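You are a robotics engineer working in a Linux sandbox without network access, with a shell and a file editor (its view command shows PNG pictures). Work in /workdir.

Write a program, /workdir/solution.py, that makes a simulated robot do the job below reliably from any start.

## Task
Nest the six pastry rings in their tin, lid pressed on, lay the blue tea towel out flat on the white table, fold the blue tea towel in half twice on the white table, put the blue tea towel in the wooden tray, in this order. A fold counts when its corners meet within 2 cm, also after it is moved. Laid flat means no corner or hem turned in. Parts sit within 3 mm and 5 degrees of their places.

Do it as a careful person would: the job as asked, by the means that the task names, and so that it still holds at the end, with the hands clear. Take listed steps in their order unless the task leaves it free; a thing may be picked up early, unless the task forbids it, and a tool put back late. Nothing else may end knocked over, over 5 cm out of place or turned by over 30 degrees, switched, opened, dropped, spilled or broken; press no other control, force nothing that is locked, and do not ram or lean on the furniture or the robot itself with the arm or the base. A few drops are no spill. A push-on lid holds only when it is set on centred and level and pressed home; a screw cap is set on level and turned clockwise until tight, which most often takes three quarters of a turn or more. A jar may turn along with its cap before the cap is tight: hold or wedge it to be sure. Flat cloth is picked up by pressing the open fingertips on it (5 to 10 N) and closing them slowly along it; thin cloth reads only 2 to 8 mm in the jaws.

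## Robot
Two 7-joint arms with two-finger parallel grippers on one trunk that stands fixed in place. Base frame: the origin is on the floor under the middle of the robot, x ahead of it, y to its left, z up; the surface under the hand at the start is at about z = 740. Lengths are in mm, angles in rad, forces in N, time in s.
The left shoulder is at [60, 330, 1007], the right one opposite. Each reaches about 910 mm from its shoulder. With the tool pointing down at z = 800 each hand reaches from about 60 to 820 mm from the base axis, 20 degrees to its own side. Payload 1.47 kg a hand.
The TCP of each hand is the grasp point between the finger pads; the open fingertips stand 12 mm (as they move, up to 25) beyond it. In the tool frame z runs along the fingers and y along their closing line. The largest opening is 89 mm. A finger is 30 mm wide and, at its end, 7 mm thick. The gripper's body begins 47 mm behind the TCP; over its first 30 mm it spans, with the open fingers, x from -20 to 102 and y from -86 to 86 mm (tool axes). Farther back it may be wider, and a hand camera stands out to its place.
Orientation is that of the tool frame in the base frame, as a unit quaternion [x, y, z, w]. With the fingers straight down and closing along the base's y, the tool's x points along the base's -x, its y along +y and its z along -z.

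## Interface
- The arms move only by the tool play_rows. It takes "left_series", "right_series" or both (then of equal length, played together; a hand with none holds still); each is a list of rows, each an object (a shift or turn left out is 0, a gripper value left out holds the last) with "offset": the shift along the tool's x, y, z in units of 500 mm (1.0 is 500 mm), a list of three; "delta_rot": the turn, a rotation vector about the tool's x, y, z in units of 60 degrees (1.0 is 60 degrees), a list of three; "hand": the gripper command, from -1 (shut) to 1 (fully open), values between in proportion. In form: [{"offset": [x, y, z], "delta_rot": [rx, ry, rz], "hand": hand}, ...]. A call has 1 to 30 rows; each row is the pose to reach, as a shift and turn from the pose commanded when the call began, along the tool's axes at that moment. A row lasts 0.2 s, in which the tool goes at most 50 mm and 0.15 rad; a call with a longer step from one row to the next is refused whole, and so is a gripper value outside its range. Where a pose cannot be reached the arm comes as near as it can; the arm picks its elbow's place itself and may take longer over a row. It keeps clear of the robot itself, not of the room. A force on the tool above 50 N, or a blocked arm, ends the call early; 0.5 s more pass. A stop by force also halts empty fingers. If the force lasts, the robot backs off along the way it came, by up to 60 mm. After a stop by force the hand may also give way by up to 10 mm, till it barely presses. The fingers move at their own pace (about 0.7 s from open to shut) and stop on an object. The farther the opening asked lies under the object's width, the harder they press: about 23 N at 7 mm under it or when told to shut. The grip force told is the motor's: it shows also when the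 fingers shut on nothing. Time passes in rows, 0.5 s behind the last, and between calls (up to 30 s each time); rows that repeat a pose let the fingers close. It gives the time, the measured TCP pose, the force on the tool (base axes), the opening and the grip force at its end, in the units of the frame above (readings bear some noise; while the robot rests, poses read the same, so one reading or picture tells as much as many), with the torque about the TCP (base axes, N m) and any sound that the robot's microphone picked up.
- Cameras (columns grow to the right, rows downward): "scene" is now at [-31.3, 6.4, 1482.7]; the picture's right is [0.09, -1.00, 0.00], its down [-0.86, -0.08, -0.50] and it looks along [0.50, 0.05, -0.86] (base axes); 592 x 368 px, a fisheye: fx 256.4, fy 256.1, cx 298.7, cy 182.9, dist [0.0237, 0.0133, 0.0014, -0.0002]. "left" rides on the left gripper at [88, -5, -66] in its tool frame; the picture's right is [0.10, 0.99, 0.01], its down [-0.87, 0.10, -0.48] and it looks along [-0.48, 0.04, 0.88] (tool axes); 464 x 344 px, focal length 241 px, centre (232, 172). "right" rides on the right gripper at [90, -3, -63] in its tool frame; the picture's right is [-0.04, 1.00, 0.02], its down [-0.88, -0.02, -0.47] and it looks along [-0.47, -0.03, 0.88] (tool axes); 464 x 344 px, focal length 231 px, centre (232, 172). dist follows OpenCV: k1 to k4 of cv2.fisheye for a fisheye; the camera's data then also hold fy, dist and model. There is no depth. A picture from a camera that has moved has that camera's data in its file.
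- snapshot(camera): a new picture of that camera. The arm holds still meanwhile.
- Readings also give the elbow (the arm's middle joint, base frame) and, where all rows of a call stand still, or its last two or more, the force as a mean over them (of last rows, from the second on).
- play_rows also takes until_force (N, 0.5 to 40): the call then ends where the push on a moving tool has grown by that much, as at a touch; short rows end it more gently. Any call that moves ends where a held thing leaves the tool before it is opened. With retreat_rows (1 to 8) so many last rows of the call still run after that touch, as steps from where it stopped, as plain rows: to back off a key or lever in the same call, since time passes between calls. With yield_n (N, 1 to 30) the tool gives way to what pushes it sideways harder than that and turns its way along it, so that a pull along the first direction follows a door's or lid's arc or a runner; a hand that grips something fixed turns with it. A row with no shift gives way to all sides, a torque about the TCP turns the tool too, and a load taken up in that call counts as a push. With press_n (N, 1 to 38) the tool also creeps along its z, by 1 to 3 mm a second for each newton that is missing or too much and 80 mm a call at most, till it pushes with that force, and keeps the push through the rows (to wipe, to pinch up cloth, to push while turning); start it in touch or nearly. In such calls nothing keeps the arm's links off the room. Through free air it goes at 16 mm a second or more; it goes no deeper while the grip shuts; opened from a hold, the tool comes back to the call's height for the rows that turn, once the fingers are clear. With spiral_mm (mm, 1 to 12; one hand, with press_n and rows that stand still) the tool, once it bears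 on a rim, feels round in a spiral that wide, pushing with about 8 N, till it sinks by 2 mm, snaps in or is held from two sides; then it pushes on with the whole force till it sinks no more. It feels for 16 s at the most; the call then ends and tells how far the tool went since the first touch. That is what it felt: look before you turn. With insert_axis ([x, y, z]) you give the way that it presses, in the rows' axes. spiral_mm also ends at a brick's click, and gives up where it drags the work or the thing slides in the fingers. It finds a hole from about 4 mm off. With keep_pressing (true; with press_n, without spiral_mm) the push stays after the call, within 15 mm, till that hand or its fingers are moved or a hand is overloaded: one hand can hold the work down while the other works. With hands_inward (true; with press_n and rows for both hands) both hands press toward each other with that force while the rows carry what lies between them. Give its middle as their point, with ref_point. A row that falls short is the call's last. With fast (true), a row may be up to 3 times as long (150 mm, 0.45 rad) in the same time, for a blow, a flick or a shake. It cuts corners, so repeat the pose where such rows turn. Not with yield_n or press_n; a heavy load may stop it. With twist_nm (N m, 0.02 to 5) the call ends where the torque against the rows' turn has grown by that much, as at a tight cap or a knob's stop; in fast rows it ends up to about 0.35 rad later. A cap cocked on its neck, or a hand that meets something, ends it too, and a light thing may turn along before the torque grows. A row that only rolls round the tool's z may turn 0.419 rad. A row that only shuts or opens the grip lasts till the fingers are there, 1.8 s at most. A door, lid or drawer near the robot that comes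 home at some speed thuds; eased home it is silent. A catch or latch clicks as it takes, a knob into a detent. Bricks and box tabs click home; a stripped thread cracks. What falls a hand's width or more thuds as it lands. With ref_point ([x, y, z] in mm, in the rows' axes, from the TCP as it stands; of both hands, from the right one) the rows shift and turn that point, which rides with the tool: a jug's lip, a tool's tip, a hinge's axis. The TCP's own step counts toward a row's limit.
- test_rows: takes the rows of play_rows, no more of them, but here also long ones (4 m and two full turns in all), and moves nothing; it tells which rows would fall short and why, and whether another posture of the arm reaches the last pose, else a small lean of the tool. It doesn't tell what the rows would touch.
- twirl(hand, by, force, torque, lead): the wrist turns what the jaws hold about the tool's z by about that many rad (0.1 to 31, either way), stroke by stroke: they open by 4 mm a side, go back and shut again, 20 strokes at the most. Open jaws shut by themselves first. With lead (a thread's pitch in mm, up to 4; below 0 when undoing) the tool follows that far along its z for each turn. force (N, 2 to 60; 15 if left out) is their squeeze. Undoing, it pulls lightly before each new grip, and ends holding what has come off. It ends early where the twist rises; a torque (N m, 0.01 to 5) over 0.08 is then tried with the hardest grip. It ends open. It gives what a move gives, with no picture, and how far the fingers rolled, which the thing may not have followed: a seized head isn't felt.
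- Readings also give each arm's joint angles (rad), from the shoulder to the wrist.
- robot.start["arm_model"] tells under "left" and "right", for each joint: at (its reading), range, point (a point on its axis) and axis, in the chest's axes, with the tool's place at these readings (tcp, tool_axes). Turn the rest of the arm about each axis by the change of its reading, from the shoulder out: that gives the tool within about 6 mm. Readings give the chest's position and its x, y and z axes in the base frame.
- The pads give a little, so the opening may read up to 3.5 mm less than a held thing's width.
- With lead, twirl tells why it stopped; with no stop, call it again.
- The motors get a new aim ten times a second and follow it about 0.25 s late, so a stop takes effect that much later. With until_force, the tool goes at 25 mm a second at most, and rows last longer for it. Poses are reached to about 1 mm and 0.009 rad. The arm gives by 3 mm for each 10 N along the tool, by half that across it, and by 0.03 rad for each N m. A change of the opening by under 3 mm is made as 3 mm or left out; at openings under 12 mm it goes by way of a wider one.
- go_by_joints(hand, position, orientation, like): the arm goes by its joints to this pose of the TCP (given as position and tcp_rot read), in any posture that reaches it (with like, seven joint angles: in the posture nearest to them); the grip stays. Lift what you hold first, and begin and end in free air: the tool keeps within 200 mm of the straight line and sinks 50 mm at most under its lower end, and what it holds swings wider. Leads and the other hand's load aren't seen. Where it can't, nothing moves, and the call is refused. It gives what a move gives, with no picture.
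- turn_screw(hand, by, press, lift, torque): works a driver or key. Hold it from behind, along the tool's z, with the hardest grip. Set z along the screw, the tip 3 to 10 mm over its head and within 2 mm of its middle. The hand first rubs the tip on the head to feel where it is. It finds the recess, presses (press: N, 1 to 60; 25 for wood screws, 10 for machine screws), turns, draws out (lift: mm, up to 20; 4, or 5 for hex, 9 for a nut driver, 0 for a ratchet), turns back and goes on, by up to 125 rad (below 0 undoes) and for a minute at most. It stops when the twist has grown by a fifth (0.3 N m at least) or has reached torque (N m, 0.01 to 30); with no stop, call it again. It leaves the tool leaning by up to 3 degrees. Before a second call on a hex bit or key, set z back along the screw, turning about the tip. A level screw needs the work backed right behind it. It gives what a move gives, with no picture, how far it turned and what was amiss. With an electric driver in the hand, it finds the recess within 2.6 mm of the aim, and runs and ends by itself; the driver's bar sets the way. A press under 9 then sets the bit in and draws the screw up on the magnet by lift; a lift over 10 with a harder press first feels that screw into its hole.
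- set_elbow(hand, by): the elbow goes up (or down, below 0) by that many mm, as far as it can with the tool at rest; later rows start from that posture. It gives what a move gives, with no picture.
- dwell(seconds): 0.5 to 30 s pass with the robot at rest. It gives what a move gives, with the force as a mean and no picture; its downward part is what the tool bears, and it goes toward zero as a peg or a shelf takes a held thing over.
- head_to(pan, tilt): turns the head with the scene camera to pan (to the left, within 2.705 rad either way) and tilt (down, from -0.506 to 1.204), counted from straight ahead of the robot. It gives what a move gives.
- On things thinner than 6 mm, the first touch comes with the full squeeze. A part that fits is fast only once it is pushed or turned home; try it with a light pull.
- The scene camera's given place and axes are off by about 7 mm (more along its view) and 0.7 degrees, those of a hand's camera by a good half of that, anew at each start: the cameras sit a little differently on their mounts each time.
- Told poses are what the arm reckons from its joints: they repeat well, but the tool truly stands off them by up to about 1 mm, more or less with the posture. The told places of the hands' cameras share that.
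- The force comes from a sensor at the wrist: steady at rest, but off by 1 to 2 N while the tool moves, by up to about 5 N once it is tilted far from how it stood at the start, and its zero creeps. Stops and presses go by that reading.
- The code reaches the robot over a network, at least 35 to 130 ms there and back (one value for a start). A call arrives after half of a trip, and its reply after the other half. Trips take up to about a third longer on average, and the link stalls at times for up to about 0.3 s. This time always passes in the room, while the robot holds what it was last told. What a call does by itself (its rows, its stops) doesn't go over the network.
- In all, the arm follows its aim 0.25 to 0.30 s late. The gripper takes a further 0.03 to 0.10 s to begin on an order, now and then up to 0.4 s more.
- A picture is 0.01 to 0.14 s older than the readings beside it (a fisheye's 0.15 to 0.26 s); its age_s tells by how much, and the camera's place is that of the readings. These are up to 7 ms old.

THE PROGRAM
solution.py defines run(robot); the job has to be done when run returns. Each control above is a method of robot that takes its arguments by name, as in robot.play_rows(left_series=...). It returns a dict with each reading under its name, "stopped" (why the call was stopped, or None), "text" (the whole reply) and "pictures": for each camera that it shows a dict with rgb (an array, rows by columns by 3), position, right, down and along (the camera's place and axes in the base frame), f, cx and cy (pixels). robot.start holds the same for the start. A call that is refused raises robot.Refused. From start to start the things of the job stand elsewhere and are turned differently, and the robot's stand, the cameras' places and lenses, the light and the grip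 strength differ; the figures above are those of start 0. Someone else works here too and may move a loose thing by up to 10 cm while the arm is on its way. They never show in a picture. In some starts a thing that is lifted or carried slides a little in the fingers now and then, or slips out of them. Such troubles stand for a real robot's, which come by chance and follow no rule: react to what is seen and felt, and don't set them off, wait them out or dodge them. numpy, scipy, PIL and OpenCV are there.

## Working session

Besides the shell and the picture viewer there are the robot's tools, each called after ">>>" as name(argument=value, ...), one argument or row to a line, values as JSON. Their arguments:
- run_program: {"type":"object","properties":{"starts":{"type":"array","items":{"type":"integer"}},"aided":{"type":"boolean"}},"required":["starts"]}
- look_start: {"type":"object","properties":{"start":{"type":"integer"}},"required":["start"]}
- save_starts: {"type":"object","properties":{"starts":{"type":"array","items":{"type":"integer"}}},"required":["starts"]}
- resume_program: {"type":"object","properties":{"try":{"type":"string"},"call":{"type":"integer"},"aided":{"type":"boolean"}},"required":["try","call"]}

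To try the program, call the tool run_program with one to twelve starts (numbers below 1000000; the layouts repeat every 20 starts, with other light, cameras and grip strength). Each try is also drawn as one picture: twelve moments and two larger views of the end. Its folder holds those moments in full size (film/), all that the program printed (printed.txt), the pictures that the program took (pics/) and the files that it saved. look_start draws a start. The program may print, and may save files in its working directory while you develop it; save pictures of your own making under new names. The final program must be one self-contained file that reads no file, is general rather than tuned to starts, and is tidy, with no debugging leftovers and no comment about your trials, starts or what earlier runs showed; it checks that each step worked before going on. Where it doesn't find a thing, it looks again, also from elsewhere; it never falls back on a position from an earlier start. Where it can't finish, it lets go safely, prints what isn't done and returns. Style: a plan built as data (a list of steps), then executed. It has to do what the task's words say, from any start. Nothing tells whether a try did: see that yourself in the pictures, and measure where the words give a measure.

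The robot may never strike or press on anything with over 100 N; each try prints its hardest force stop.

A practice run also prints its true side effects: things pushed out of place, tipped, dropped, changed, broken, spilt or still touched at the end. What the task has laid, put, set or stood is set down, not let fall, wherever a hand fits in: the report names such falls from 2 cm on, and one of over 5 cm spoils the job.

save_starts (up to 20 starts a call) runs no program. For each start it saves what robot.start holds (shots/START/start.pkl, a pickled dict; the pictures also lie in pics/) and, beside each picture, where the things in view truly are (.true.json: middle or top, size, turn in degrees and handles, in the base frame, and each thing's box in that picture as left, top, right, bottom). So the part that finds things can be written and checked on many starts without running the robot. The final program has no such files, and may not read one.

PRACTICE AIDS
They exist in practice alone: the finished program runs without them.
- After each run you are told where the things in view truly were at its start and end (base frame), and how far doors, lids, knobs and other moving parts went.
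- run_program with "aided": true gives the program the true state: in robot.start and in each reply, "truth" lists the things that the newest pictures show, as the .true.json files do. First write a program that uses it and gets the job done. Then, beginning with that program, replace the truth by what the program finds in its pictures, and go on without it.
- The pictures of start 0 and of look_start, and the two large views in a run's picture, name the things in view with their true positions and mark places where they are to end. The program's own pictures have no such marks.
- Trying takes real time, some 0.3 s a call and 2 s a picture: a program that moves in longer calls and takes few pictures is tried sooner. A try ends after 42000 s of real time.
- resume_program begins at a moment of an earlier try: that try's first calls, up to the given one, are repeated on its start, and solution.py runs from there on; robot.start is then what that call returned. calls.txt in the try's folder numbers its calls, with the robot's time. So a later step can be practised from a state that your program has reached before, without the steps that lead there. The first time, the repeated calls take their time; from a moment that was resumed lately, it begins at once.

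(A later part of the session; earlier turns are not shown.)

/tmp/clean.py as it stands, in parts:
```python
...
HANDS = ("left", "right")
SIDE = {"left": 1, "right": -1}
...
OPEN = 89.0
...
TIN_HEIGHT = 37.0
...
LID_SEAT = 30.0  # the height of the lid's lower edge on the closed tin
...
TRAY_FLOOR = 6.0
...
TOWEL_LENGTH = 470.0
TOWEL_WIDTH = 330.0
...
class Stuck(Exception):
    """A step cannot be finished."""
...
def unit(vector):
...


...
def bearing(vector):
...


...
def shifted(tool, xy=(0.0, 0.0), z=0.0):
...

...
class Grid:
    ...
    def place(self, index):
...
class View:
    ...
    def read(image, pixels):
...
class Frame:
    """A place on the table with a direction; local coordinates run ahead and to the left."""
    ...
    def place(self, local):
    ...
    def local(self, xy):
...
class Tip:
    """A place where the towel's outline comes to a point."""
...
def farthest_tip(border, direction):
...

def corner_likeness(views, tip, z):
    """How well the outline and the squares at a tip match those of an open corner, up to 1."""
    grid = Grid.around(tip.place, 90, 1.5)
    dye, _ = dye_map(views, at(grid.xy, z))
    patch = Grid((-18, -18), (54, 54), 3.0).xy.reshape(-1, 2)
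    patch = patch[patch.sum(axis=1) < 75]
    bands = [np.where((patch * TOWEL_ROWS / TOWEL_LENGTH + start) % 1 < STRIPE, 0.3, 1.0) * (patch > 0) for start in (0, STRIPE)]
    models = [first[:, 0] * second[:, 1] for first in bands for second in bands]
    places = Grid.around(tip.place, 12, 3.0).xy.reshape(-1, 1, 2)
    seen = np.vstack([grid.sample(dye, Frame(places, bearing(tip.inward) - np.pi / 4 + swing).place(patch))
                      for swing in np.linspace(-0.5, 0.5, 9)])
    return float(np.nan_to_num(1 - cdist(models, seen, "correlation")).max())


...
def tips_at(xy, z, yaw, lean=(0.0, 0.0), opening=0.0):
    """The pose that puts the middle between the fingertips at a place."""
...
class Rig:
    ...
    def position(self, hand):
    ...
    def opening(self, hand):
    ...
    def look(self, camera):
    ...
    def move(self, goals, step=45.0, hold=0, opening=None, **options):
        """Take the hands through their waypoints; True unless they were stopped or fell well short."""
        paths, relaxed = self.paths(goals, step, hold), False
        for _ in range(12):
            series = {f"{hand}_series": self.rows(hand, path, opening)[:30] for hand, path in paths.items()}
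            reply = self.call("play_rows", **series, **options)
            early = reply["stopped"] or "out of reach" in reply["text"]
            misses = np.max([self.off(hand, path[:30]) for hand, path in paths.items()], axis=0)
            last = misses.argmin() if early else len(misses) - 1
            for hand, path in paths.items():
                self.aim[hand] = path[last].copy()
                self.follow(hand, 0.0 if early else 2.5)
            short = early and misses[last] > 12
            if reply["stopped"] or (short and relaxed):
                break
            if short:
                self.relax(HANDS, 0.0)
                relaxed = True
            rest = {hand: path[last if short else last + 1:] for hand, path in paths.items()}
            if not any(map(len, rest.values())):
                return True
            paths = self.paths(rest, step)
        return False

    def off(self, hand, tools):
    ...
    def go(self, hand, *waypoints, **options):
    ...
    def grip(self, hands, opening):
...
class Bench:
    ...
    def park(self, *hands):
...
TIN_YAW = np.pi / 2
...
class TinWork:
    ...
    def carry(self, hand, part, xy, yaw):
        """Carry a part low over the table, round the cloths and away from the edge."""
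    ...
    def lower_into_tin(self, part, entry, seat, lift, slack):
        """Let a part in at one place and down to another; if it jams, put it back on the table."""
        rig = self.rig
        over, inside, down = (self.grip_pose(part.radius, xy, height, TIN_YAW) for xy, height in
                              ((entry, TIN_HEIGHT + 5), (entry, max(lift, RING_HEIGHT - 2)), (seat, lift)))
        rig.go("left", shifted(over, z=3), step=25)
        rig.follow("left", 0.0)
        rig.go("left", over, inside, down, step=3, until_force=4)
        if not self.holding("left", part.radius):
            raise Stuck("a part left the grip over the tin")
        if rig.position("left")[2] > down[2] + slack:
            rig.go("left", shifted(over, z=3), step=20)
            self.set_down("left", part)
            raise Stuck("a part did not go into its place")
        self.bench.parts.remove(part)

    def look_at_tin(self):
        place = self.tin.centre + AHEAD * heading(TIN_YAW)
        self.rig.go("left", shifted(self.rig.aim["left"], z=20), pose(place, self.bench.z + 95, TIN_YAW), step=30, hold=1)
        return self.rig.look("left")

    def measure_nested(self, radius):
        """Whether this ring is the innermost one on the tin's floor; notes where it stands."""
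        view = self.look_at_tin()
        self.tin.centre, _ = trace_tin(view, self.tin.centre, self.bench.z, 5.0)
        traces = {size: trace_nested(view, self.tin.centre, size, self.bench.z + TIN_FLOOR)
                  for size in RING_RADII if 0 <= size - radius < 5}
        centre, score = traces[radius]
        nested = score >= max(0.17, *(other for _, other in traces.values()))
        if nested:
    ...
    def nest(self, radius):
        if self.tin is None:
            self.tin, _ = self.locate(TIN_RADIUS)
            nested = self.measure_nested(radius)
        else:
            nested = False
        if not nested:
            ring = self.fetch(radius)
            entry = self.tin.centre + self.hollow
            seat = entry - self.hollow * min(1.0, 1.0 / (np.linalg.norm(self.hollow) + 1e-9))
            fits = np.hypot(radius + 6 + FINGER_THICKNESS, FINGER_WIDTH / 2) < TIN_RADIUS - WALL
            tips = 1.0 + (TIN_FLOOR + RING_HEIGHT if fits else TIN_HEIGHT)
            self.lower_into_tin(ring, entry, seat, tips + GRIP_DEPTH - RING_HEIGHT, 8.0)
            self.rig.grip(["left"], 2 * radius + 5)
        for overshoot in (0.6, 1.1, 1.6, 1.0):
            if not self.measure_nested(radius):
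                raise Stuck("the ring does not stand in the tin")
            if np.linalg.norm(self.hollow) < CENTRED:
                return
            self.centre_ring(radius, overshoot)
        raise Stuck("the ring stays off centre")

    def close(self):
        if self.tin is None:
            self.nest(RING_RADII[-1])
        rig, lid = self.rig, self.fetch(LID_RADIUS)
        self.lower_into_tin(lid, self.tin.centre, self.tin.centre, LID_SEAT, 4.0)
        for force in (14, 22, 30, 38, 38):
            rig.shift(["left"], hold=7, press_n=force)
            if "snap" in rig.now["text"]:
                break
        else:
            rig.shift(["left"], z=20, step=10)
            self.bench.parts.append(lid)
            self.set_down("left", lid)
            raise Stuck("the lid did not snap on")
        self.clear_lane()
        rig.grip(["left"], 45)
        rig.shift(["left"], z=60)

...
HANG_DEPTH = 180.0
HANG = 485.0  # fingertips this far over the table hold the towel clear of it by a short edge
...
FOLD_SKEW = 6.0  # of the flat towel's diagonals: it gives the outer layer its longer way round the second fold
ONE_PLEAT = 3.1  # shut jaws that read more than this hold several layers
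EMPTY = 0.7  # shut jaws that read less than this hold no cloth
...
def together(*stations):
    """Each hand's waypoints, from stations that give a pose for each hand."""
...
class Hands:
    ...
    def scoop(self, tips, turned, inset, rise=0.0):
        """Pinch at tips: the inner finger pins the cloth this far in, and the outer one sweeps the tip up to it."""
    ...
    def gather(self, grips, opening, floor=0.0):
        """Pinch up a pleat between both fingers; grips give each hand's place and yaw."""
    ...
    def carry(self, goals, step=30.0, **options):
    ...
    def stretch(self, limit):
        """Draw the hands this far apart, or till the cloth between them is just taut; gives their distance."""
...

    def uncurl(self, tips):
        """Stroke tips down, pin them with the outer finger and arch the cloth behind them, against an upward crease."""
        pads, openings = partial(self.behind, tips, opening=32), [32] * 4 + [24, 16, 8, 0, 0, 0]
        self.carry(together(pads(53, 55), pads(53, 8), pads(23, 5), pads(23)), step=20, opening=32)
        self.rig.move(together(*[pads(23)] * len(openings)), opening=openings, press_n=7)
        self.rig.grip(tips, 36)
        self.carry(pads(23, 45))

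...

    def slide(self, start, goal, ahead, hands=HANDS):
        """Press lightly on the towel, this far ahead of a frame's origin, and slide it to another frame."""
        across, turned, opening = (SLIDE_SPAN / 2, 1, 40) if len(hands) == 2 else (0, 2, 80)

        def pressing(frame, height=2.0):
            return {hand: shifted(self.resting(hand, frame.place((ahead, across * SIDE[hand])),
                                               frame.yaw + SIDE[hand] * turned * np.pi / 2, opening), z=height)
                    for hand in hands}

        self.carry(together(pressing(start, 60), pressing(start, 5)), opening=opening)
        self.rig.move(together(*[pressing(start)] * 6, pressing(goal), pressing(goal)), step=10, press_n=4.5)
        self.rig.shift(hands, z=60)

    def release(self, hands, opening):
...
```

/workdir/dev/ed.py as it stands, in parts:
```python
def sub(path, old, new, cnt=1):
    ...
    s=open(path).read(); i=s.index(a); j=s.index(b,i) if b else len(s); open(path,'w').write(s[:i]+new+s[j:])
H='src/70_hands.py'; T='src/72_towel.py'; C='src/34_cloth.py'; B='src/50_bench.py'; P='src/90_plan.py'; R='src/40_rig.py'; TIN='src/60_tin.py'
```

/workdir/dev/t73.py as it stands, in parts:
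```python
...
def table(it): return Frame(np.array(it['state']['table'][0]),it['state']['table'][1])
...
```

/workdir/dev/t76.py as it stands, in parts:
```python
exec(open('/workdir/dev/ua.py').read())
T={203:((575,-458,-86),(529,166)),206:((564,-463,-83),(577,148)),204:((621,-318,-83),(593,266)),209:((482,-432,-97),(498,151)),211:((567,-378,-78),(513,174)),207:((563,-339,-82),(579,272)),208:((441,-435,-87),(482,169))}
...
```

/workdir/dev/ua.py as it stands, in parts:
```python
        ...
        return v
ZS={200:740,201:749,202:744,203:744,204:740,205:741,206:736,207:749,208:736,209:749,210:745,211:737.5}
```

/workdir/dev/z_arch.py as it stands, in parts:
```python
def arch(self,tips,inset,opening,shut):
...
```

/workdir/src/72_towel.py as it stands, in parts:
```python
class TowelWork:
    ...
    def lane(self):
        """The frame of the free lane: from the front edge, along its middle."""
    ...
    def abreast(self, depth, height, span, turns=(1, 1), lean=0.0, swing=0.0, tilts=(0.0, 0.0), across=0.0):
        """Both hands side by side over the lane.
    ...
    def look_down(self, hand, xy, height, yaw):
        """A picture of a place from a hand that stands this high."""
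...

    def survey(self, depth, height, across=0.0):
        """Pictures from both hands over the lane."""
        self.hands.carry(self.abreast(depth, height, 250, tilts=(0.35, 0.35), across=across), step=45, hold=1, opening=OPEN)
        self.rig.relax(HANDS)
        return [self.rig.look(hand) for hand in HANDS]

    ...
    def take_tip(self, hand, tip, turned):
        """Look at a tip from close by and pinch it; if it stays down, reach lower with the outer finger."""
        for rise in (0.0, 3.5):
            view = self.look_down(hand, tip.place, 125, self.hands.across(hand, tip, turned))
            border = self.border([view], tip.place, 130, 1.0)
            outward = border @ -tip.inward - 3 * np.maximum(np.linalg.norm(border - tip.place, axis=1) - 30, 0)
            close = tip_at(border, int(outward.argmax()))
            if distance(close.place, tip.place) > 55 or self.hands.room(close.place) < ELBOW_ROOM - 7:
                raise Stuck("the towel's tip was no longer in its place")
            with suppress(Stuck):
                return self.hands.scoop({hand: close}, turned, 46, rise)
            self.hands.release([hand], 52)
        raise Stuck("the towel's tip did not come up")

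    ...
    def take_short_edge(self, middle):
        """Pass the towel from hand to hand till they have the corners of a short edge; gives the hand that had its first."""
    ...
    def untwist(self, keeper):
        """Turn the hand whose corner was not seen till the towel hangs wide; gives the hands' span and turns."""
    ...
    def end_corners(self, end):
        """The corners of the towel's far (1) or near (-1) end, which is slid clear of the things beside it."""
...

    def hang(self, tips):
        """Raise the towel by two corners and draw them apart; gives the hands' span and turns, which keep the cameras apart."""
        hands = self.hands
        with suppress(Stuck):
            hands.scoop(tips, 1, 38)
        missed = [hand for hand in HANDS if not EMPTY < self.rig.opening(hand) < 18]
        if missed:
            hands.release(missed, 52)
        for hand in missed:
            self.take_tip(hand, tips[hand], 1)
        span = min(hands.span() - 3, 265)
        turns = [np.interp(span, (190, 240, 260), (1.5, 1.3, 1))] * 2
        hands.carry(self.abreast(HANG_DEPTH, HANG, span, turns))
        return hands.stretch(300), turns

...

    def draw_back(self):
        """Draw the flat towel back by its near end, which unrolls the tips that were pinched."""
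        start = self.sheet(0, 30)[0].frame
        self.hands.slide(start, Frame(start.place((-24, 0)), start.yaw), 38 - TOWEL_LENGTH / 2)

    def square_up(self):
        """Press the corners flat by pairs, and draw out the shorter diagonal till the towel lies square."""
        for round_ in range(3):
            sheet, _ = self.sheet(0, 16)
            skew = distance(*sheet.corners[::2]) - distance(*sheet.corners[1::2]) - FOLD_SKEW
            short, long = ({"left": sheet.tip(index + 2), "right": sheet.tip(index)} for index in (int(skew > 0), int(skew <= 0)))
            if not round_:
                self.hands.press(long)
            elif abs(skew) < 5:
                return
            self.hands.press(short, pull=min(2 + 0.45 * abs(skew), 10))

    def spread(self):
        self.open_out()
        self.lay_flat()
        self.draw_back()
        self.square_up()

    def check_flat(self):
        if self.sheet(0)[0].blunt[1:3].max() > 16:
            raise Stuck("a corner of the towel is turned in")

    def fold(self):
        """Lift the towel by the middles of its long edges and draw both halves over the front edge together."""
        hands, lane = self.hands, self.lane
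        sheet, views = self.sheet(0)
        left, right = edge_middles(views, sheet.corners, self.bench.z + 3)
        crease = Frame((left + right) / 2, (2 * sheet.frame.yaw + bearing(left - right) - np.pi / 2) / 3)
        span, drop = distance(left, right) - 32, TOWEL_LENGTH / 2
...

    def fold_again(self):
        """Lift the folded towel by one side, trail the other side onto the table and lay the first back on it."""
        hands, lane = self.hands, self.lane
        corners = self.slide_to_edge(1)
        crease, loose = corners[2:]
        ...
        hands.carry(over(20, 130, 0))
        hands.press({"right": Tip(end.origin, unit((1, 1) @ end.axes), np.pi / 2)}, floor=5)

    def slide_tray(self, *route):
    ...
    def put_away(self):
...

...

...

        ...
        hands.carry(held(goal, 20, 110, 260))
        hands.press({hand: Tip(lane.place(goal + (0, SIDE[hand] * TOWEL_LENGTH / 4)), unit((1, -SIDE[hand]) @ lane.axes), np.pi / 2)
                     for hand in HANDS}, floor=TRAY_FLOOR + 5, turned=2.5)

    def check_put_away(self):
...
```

```bash
cd /workdir && python - <<'EOF'
exec(open('dev/ed.py').read())
# perception
sub('src/34_cloth.py','''def corner_likeness(''','''def tip_profile(border, tip):
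    """How far the border reaches beyond a tip's place, and how much it lacks there of a right angle's point."""
    out, across = Frame(tip.place, bearing(-tip.inward)).local(border).T
    return out.max(), np.ptp(across[out > out.max() - 15]) / 2 - 15


def corner_likeness(''')
# hands
H='src/70_hands.py'
s=open(H).read(); a=s.index('    def uncurl('); b=s.index('    def slide(')
s=s[:a]+'''    def arch(self, tips, pin, length, travel, floor=0.0, turned=1.0):
        """Pin tips with the outer finger and arch a length of the cloth behind them, which bends out an upward crease."""
        pads, middle = partial(self.behind, tips, opening=length, floor=floor, turned=turned), pin + length / 2
        openings = length - travel * np.clip(np.arange(-3, 7) / 4, 0, 1)
        self.carry(together(pads(middle + 30, 55), pads(middle + 30, 8), pads(middle, 5), pads(middle)), step=20, opening=length)
        self.rig.move(together(*[pads(middle)] * len(openings)), opening=openings, press_n=7)
        self.rig.grip(tips, length + 2)
        self.carry(pads(middle, 45))

    def press(self, tips, floor=0.0, pull=0.0, turned=1.0, stroke=48.0):
        """Stroke outward over tips with the shut fingers, press on them and draw them outward by `pull`."""
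        pads = partial(self.behind, tips, floor=floor, turned=turned)
        self.carry(together(pads(stroke, 55), pads(stroke, 20)), step=25, opening=0)
        self.carry(together(pads(stroke, 6), pads(stroke, 6), pads(16, 6), pads(16, 3), pads(16, 0.5)), step=10)
        self.rig.move(together(*[pads(16)] * 7, *[pads(16 - pull)] * 3, pads(16 - pull / 2)), step=3, press_n=6)
        self.carry(pads(16 - pull / 2, 60))

'''+s[b:]
open(H,'w').write(s)
T='src/72_towel.py'
sub(T,'''    def survey(''','''    def look_closely(self, hand, tip, turned=1.0, inset=0.0, floor=0.0):
        """The outline around a tip, from a hand that stands over it or this far within, and the picture."""
        view = self.look_down(hand, tip.place + inset * tip.inward, 125, self.hands.across(hand, tip, turned))
        return self.border([view], tip.place, 130, 1.0, floor + 3), view

    def examine(self, hand, tip):
        """Look at a tip from within and from without; gives it anew, how high it stands and how blunt it is."""
        looks = []
        for inset in (100, -30):
            border, view = self.look_closely(hand, tip, inset=inset)
            slant = (view.position[:2] - tip.place) @ tip.inward / (view.position[2] - self.bench.z)
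            looks.append((slant, *tip_profile(border, tip)))
        slant, shift, _ = np.subtract(*looks)
        return farthest_tip(border, -tip.inward), 3 + shift / slant, looks[0][2]

    def survey(''')
sub(T,'''            view = self.look_down(hand, tip.place, 125, self.hands.across(hand, tip, turned))
            border = self.border([view], tip.place, 130, 1.0)
            outward''','''            border, _ = self.look_closely(hand, tip, turned)
            outward''')
s=open(T).read(); a=s.index('    def hang('); b=s.index('    def draw_back(')
s=s[:a]+'''    def hang(self):
        """Raise the towel by both hands and draw them apart; gives their span and turns, which keep the cameras apart."""
        span = min(self.hands.span() - 3, 265)
        turns = [np.interp(span, (190, 240, 260), (1.5, 1.3, 1))] * 2
        self.hands.carry(self.abreast(HANG_DEPTH, HANG, span, turns))
        return self.hands.stretch(300), turns

    def hang_behind(self, tips):
        """Hang the towel by pleats behind two corners, which spares their tips another crease."""
        self.hands.gather({hand: (tip.place + 42 * tip.inward, self.hands.across(hand, tip)) for hand, tip in tips.items()}, 36)
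        return self.hang()

    def trail(self, span, turns):
        """Trail the hanging towel's lower end flat over the table, and leave the rest in front of it."""
        self.hands.carry(together(*[self.abreast(depth, height, span, turns) for depth, height in
                                    ((490, 475), (240, 360), (-30, 200), (130, 120), (130, 30))]))
        self.hands.release(HANDS, 50)
        self.hands.carry(self.abreast(130, 140, span, turns), step=45)

    def open_out(self):
        """Lay one end of the towel open, turning the towel over if a corner lies under; gives that end's corners."""
        self.bench.park(*HANDS)
        border, near = self.border([self.rig.look("scene")], half=600, cell=3.0), None
        if cv2.contourArea(border.astype(np.float32)) > 0.66 * TOWEL_LENGTH * TOWEL_WIDTH:
            with suppress(Stuck):
                near = self.end_corners(-1)
        self.trail(*(self.hang_behind(near) if near else self.untwist(self.take_short_edge(border.mean(axis=0)))))
        tips = self.end_corners(1)
        if any(self.examine(hand, tips[hand])[2] > 12 for hand in HANDS):
            self.trail(*self.hang_behind(tips))
            tips = self.end_corners(1)
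        return tips

    def lay_flat(self, tips):
        """Take the towel up by these corners, and draw it flat over the table's front edge."""
        hands = self.hands
        with suppress(Stuck):
            hands.scoop(tips, 1, 38)
        missed = [hand for hand in HANDS if not EMPTY < self.rig.opening(hand) < 18]
        if missed:
            hands.release(missed, 52)
        for hand in missed:
            self.take_tip(hand, tips[hand], 1)
        span, turns = self.hang()
        way = [self.abreast(depth, height, span, turns) for depth, height in ((-45, HANG), (-45, 420), (60, 370), (240, 180))]
        hands.carry(together(*way, self.abreast(410, 50, span, (1.3, 1.3)), self.abreast(480, 16, span, (1.5, 1.5), 0.4)))
        hands.release(HANDS, 30)
        self.rig.shift(HANDS, z=35, opening=60)

'''+s[b:]
open(T,'w').write(s)
sub(T,'''            sheet, _ = self.sheet(0, 16)
            skew''','''            sheet, _ = self.sheet(0, 16 if round_ else 30)
            press = partial(self.hands.press, stroke=max(48, 30 + 2 * sheet.blunt.max()))
            skew''')
sub(T,'''                self.hands.press(long)
''','''                press(long)
''')
sub(T,'''            self.hands.press(short, pull=min(2 + 0.45 * abs(skew), 10))

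    def spread(self):
        self.open_out()
        self.lay_flat()
        self.draw_back()
        self.square_up()
''','''            press(short, pull=min(2 + 0.45 * abs(skew), 10))

    def uncurl(self):
        """Bend down those tips of the flat towel that pinching has left standing up."""
        sheet, _ = self.sheet(0, 16)
        for index, hand in enumerate(("right", "right", "left", "left")):
            for travel in (18, 32):
                tip, height, _ = self.examine(hand, sheet.tip(index))
                if height < 7:
                    break
                self.hands.arch({hand: tip}, 7, 32, travel)

    def spread(self):
        self.lay_flat(self.open_out())
        self.draw_back()
        self.square_up()
        self.uncurl()
''')
sub(T,'''    def fold_again(''','''    def settle(self, tip, floor, turned=1.0):
        """Bend the four tips of the folded towel down on each other."""
        border, _ = self.look_closely("right", tip, turned, floor=floor)
        self.hands.arch({"right": Tip(farthest_tip(border, -tip.inward).place, tip.inward, tip.angle)}, *SETTLE, floor, turned)

    def fold_again(''')
sub(T,'''        hands.press({"right": Tip(end.origin, unit((1, 1) @ end.axes), np.pi / 2)}, floor=5)
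''','''        tip = Tip(end.origin, unit((1, 1) @ end.axes), np.pi / 2)
        hands.press({"right": tip}, floor=5)
        self.settle(tip, 5)
''')
sub(T,'''        hands.press({hand: Tip(lane.place(goal + (0, SIDE[hand] * TOWEL_LENGTH / 4)), unit((1, -SIDE[hand]) @ lane.axes), np.pi / 2)
                     for hand in HANDS}, floor=TRAY_FLOOR + 5, turned=2.5)
''','''        tips = {hand: Tip(lane.place(goal + (0, SIDE[hand] * TOWEL_LENGTH / 4)), unit((1, -SIDE[hand]) @ lane.axes), np.pi / 2)
                for hand in HANDS}
        hands.press(tips, floor=TRAY_FLOOR + 5, turned=2.5)
        self.settle(tips["right"], TRAY_FLOOR + 5, 2.5)
''')
sub(H,'''ONE_PLEAT =''','''SETTLE = (12, 44, 26)
ONE_PLEAT =''')
# tin
N='src/60_tin.py'
sub(N,'''        """Let a part in at one place and down to another; if it jams, put it back on the table."""''','''        """Let a part in at one place and down to another; False if it left the grip. If it jams, it is put back."""''')
sub(N,'''            raise Stuck("a part left the grip over the tin")
''','''            return False
''')
sub(N,'''        self.bench.parts.remove(part)

''','''        self.bench.parts.remove(part)
        return True

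    def funnel(self, radius):
        """Shut the jaws crosswise over the tin's rim, to bring in a ring that sits cocked or on top; True if it is in now."""
        rig, top, widths = self.rig, self.bench.z + TIN_HEIGHT + 3, np.linspace(OPEN, 2 * radius - 3, 14)
        for yaw in (2 * TIN_YAW, TIN_YAW):
            jaws = [tips_at(self.tin.centre + self.hollow, top, yaw, opening=width) for width in widths]
            self.bench.travel({"left": shifted(jaws[0], z=35)}, opening=OPEN)
            if rig.go("left", jaws[0], step=4, until_force=4):
                rig.go("left", *jaws, opening=widths)
                rig.grip(["left"], 2 * radius + 8)
        return self.measure_nested(radius)

''')
sub(N,'''            if not self.measure_nested(radius):
                raise''','''            if not (self.measure_nested(radius) or self.funnel(radius)):
                raise''')
sub(N,'''        self.lower_into_tin(lid, self.tin.centre, self.tin.centre, LID_SEAT, 4.0)
''','''        if not self.lower_into_tin(lid, self.tin.centre, self.tin.centre, LID_SEAT, 4.0):
            raise Stuck("the lid left the grip over the tin")
''')
EOF
cat src/*.py > /tmp/clean.py; python dev/unused.py
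python - <<'EOF'
s=open('/workdir/dev/ua.py').read()
s=s.replace('211:737.5}','211:737.5,212:742,213:748,214:744,215:737,216:733,217:743,218:730,219:741,220:732,221:740,222:740,223:744}')
open('/workdir/dev/ua.py','w').write(s)
s=open('/workdir/dev/t76.py').read()
import re
s=re.sub(r'T=\{.*\n','T={213:((459,-383,-81),(568,198)),214:((567,-457,-87),(587,147)),217:((520,-358,-88),(513,255)),219:((485,-420,-92),(528,174)),221:((425,-375,-96),(486,218))}\n',s).replace('114','128')
open('/workdir/dev/t91.py','w').write(s)
EOF
python dev/t91.py; sed -n 44,56p runs/128_start221/calls.txt
```

```text
unused local find_front_edge row
max line 136
2045 print(f"{step.name}: {trouble}")
2065 print("Not done:", "; ".join(step.name for step in plan[done:-1]))
2067 print("Done.")
213 262.2 ([292.0, 0.0], -0.07417649320975901)
214 243.5 ([324.0, 0.0], -0.026179938779914945)
217 220.2 ([272.0, 0.0], -0.013089969389957472)
219 209.1 ([296.0, 0.0], 0.030543261909900768)
221 254.5 ([212.0, 0.0], -0.06981317007977318)
44 70.0 s play_rows
45 71.5 s play_rows
46 72.7 s play_rows
47 78.6 s play_rows
48 78.6 s snapshot
49 79.6 s play_rows
50 80.0 s play_rows
51 81.2 s play_rows
52 81.2 s snapshot
53 82.9 s play_rows
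54 82.9 s snapshot
55 84.9 s play_rows
56 84.9 s snapshot
```

```bash
cd /workdir && cat dev/y_base.py && cat dev/lim.py dev/y6.py dev/y7.py dev/mk.sh && wc -l src/*.py
```

```text
import inspect as _insp, traceback
def _fmt(x):
    if isinstance(x,Part): return 'Part(%s r%.0f %.2f)'%(r1(x.centre),x.radius,x.score)
    if isinstance(x,Tip): return 'Tip(%s to%.0f a%.2f)'%(r1(x.place),np.degrees(bearing(x.inward)),x.angle)
    if isinstance(x,Sheet): return 'Sheet(%s blunt%s sides%s flaw%.1f)'%(x.corners.astype(int).tolist(),x.blunt.round().astype(int).tolist(),np.linalg.norm(x.corners-np.roll(x.corners,-1,0),axis=1).astype(int).tolist(),x.flaw)
    if isinstance(x,Frame): return 'Frame(%s %.1f)'%(r1(x.origin),np.degrees(x.yaw))
    if isinstance(x,np.ndarray): return str(r1(x)) if x.size<13 else 'array%s'%(x.shape,)
    if isinstance(x,(float,np.floating)): return '%.2f'%x
    if isinstance(x,(tuple,list)): return '('+', '.join(map(_fmt,x[:12]))+')'
    if isinstance(x,dict): return '{'+', '.join(k+':'+_fmt(v) for k,v in x.items())+'}'
    if isinstance(x,(View,Grid)) or hasattr(x,'rig'): return '.'
    return str(x)[:300]
def traced(f,name,after=None):
    def w(*a,**k):
        old=STATE['tag']; STATE['tag']=name
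        try: r=f(*a,**k)
        finally: STATE['tag']=old
        log('<',name,_fmt(a),'->',_fmt(r),after(*a) if after else ''); return r
    return w
def trace(cls,*names,after=None):
    for n in names:
        if cls is None: globals()[n]=traced(globals()[n],n,after)
        else: setattr(cls,n,traced(getattr(cls,n),n,after))
def tintruth(*a):
    if 'ring tin' not in TRUTH: return ''
    c=np.array(TRUTH['ring tin']['centre'])
    return 'TRUE tin %s '%c[:2]+' '.join('%s%s/%s'%(k[:7],(np.array(t['centre'])-c).astype(int),t.get('tilt')) for k,t in TRUTH.items() if ('pastry' in k or 'lid' in k) and distance(t['centre'][:2],c[:2])<45)
trace(Bench,'touch_table','find_tray','note','calibrate',after=lambda b,*a:_fmt((b.z,b.table,b.tray,b.parts)))
trace(None,'find_toppled'); trace(TinWork,'inspect','pick','stand_up','land','set_down','centre_ring','lower_into_tin')
trace(TinWork,'measure_nested','fetch',after=lambda t,*a:_fmt((t.tin,t.hollow))+tintruth())
trace(None,'trace_nested')
def _tw(*a):
    t=TRUTH.get('blue tea towel'); return 'TOWEL %s open %s'%(np.array(t['own_corners']).astype(int).tolist(),t['lies_open']) if t else ''
trace(TowelWork,*[n for n in vars(TowelWork) if n.startswith(('take_','open_','lay_','fold','put_','check','hang','square','sheet','slide','lying','untw','draw_','end_'))],after=_tw)
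trace(None,'fit_sheet',after=_tw)
trace(Hands,'stretch','gather','scoop','clasp','uncurl','press','slide',after=lambda h,*a:_fmt([h.rig.opening(k) for k in HANDS]))
def save_state(b):
    log('STATE',STATE['calls'],repr(dict(z=float(b.z),table=(b.table.origin.tolist(),float(b.table.yaw)),tray=(b.tray.origin.tolist(),float(b.tray.yaw)),tin=b.tin.centre.tolist(),mount={h:m.tolist() for h,m in b.rig.mount.items()},white={h:m.tolist() for h,m in b.rig.white.items()})))
def load_state(b,s):
    b.z=s['z']; b.table=Frame(np.array(s['table'][0]),s['table'][1]); b.tray=Frame(np.array(s['tray'][0]),s['tray'][1]); b.tin=Part(np.array(s['tin']),TIN_RADIUS,1); b.rig.mount={h:np.array(m) for h,m in s['mount'].items()}; b.rig.white={h:np.array(m) for h,m in s['white'].items()}
LIMIT_MIN=80
# full plan with logging and a wall-clock limit
T0=time.time(); LIMIT=LIMIT_MIN*60
_succ=succeeds; _mk=make_plan; B=[]
class TimeUp(Exception): pass
def make_plan(b): B.append(b); return _mk(b)
def succeeds(step,action):
    b=B[0]
    if action is step.work:
        if time.time()-T0>LIMIT and 'flat' in step.name: raise TimeUp
        if 'flat' in step.name and len(B)==1: B.append(0); save_state(b)
        log('STEP',step.name,'call',STATE['calls'],'min %.0f'%((time.time()-T0)/60))
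    try:
        if action: action()
    except Stuck as e:
        log('STUCK',e); print(step.name+':',str(e)[-70:]); return False
    return True
def _after(name,cams):
    f=getattr(TowelWork,name)
    def w(self,*a):
        r=f(self,*a)
        for c in cams: snap(self.rig,c,'after_'+name)
        towel(name); return r
    setattr(TowelWork,name,w)
_after('lay_flat',HANDS)
_run=run
def run(robot):
    try: _run(robot)
    except TimeUp: print('time up')
# resume the plan at step FROM with the state that fits this start's camera
_mk7=make_plan
def make_plan(b):
    f=b.rig.look('left').picture['f']; key=min(STATES,key=lambda k:abs(STATES[k]['f']-f)); load_state(b,STATES[key]); print('state',key); save_state(b)
    plan=_mk7(b); names=[s.name for s in plan]
    return plan[names.index(FROM):names.index(TO)+1]
#!/bin/bash
# usage: mk.sh experiment.py  -> solution.py = src + helpers + experiment
cd /workdir; cat src/*.py dev/x_base.py "$@" > solution.py; python3 -m py_compile solution.py
    57 src/00_head.py
    80 src/10_geometry.py
    74 src/20_view.py
    67 src/25_mount.py
   167 src/30_circles.py
    64 src/32_scene.py
   175 src/34_cloth.py
    46 src/35_arms.py
   142 src/40_rig.py
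   139 src/50_bench.py
   299 src/60_tin.py
   177 src/70_hands.py
   520 src/72_towel.py
    60 src/90_plan.py
  2067 total
```

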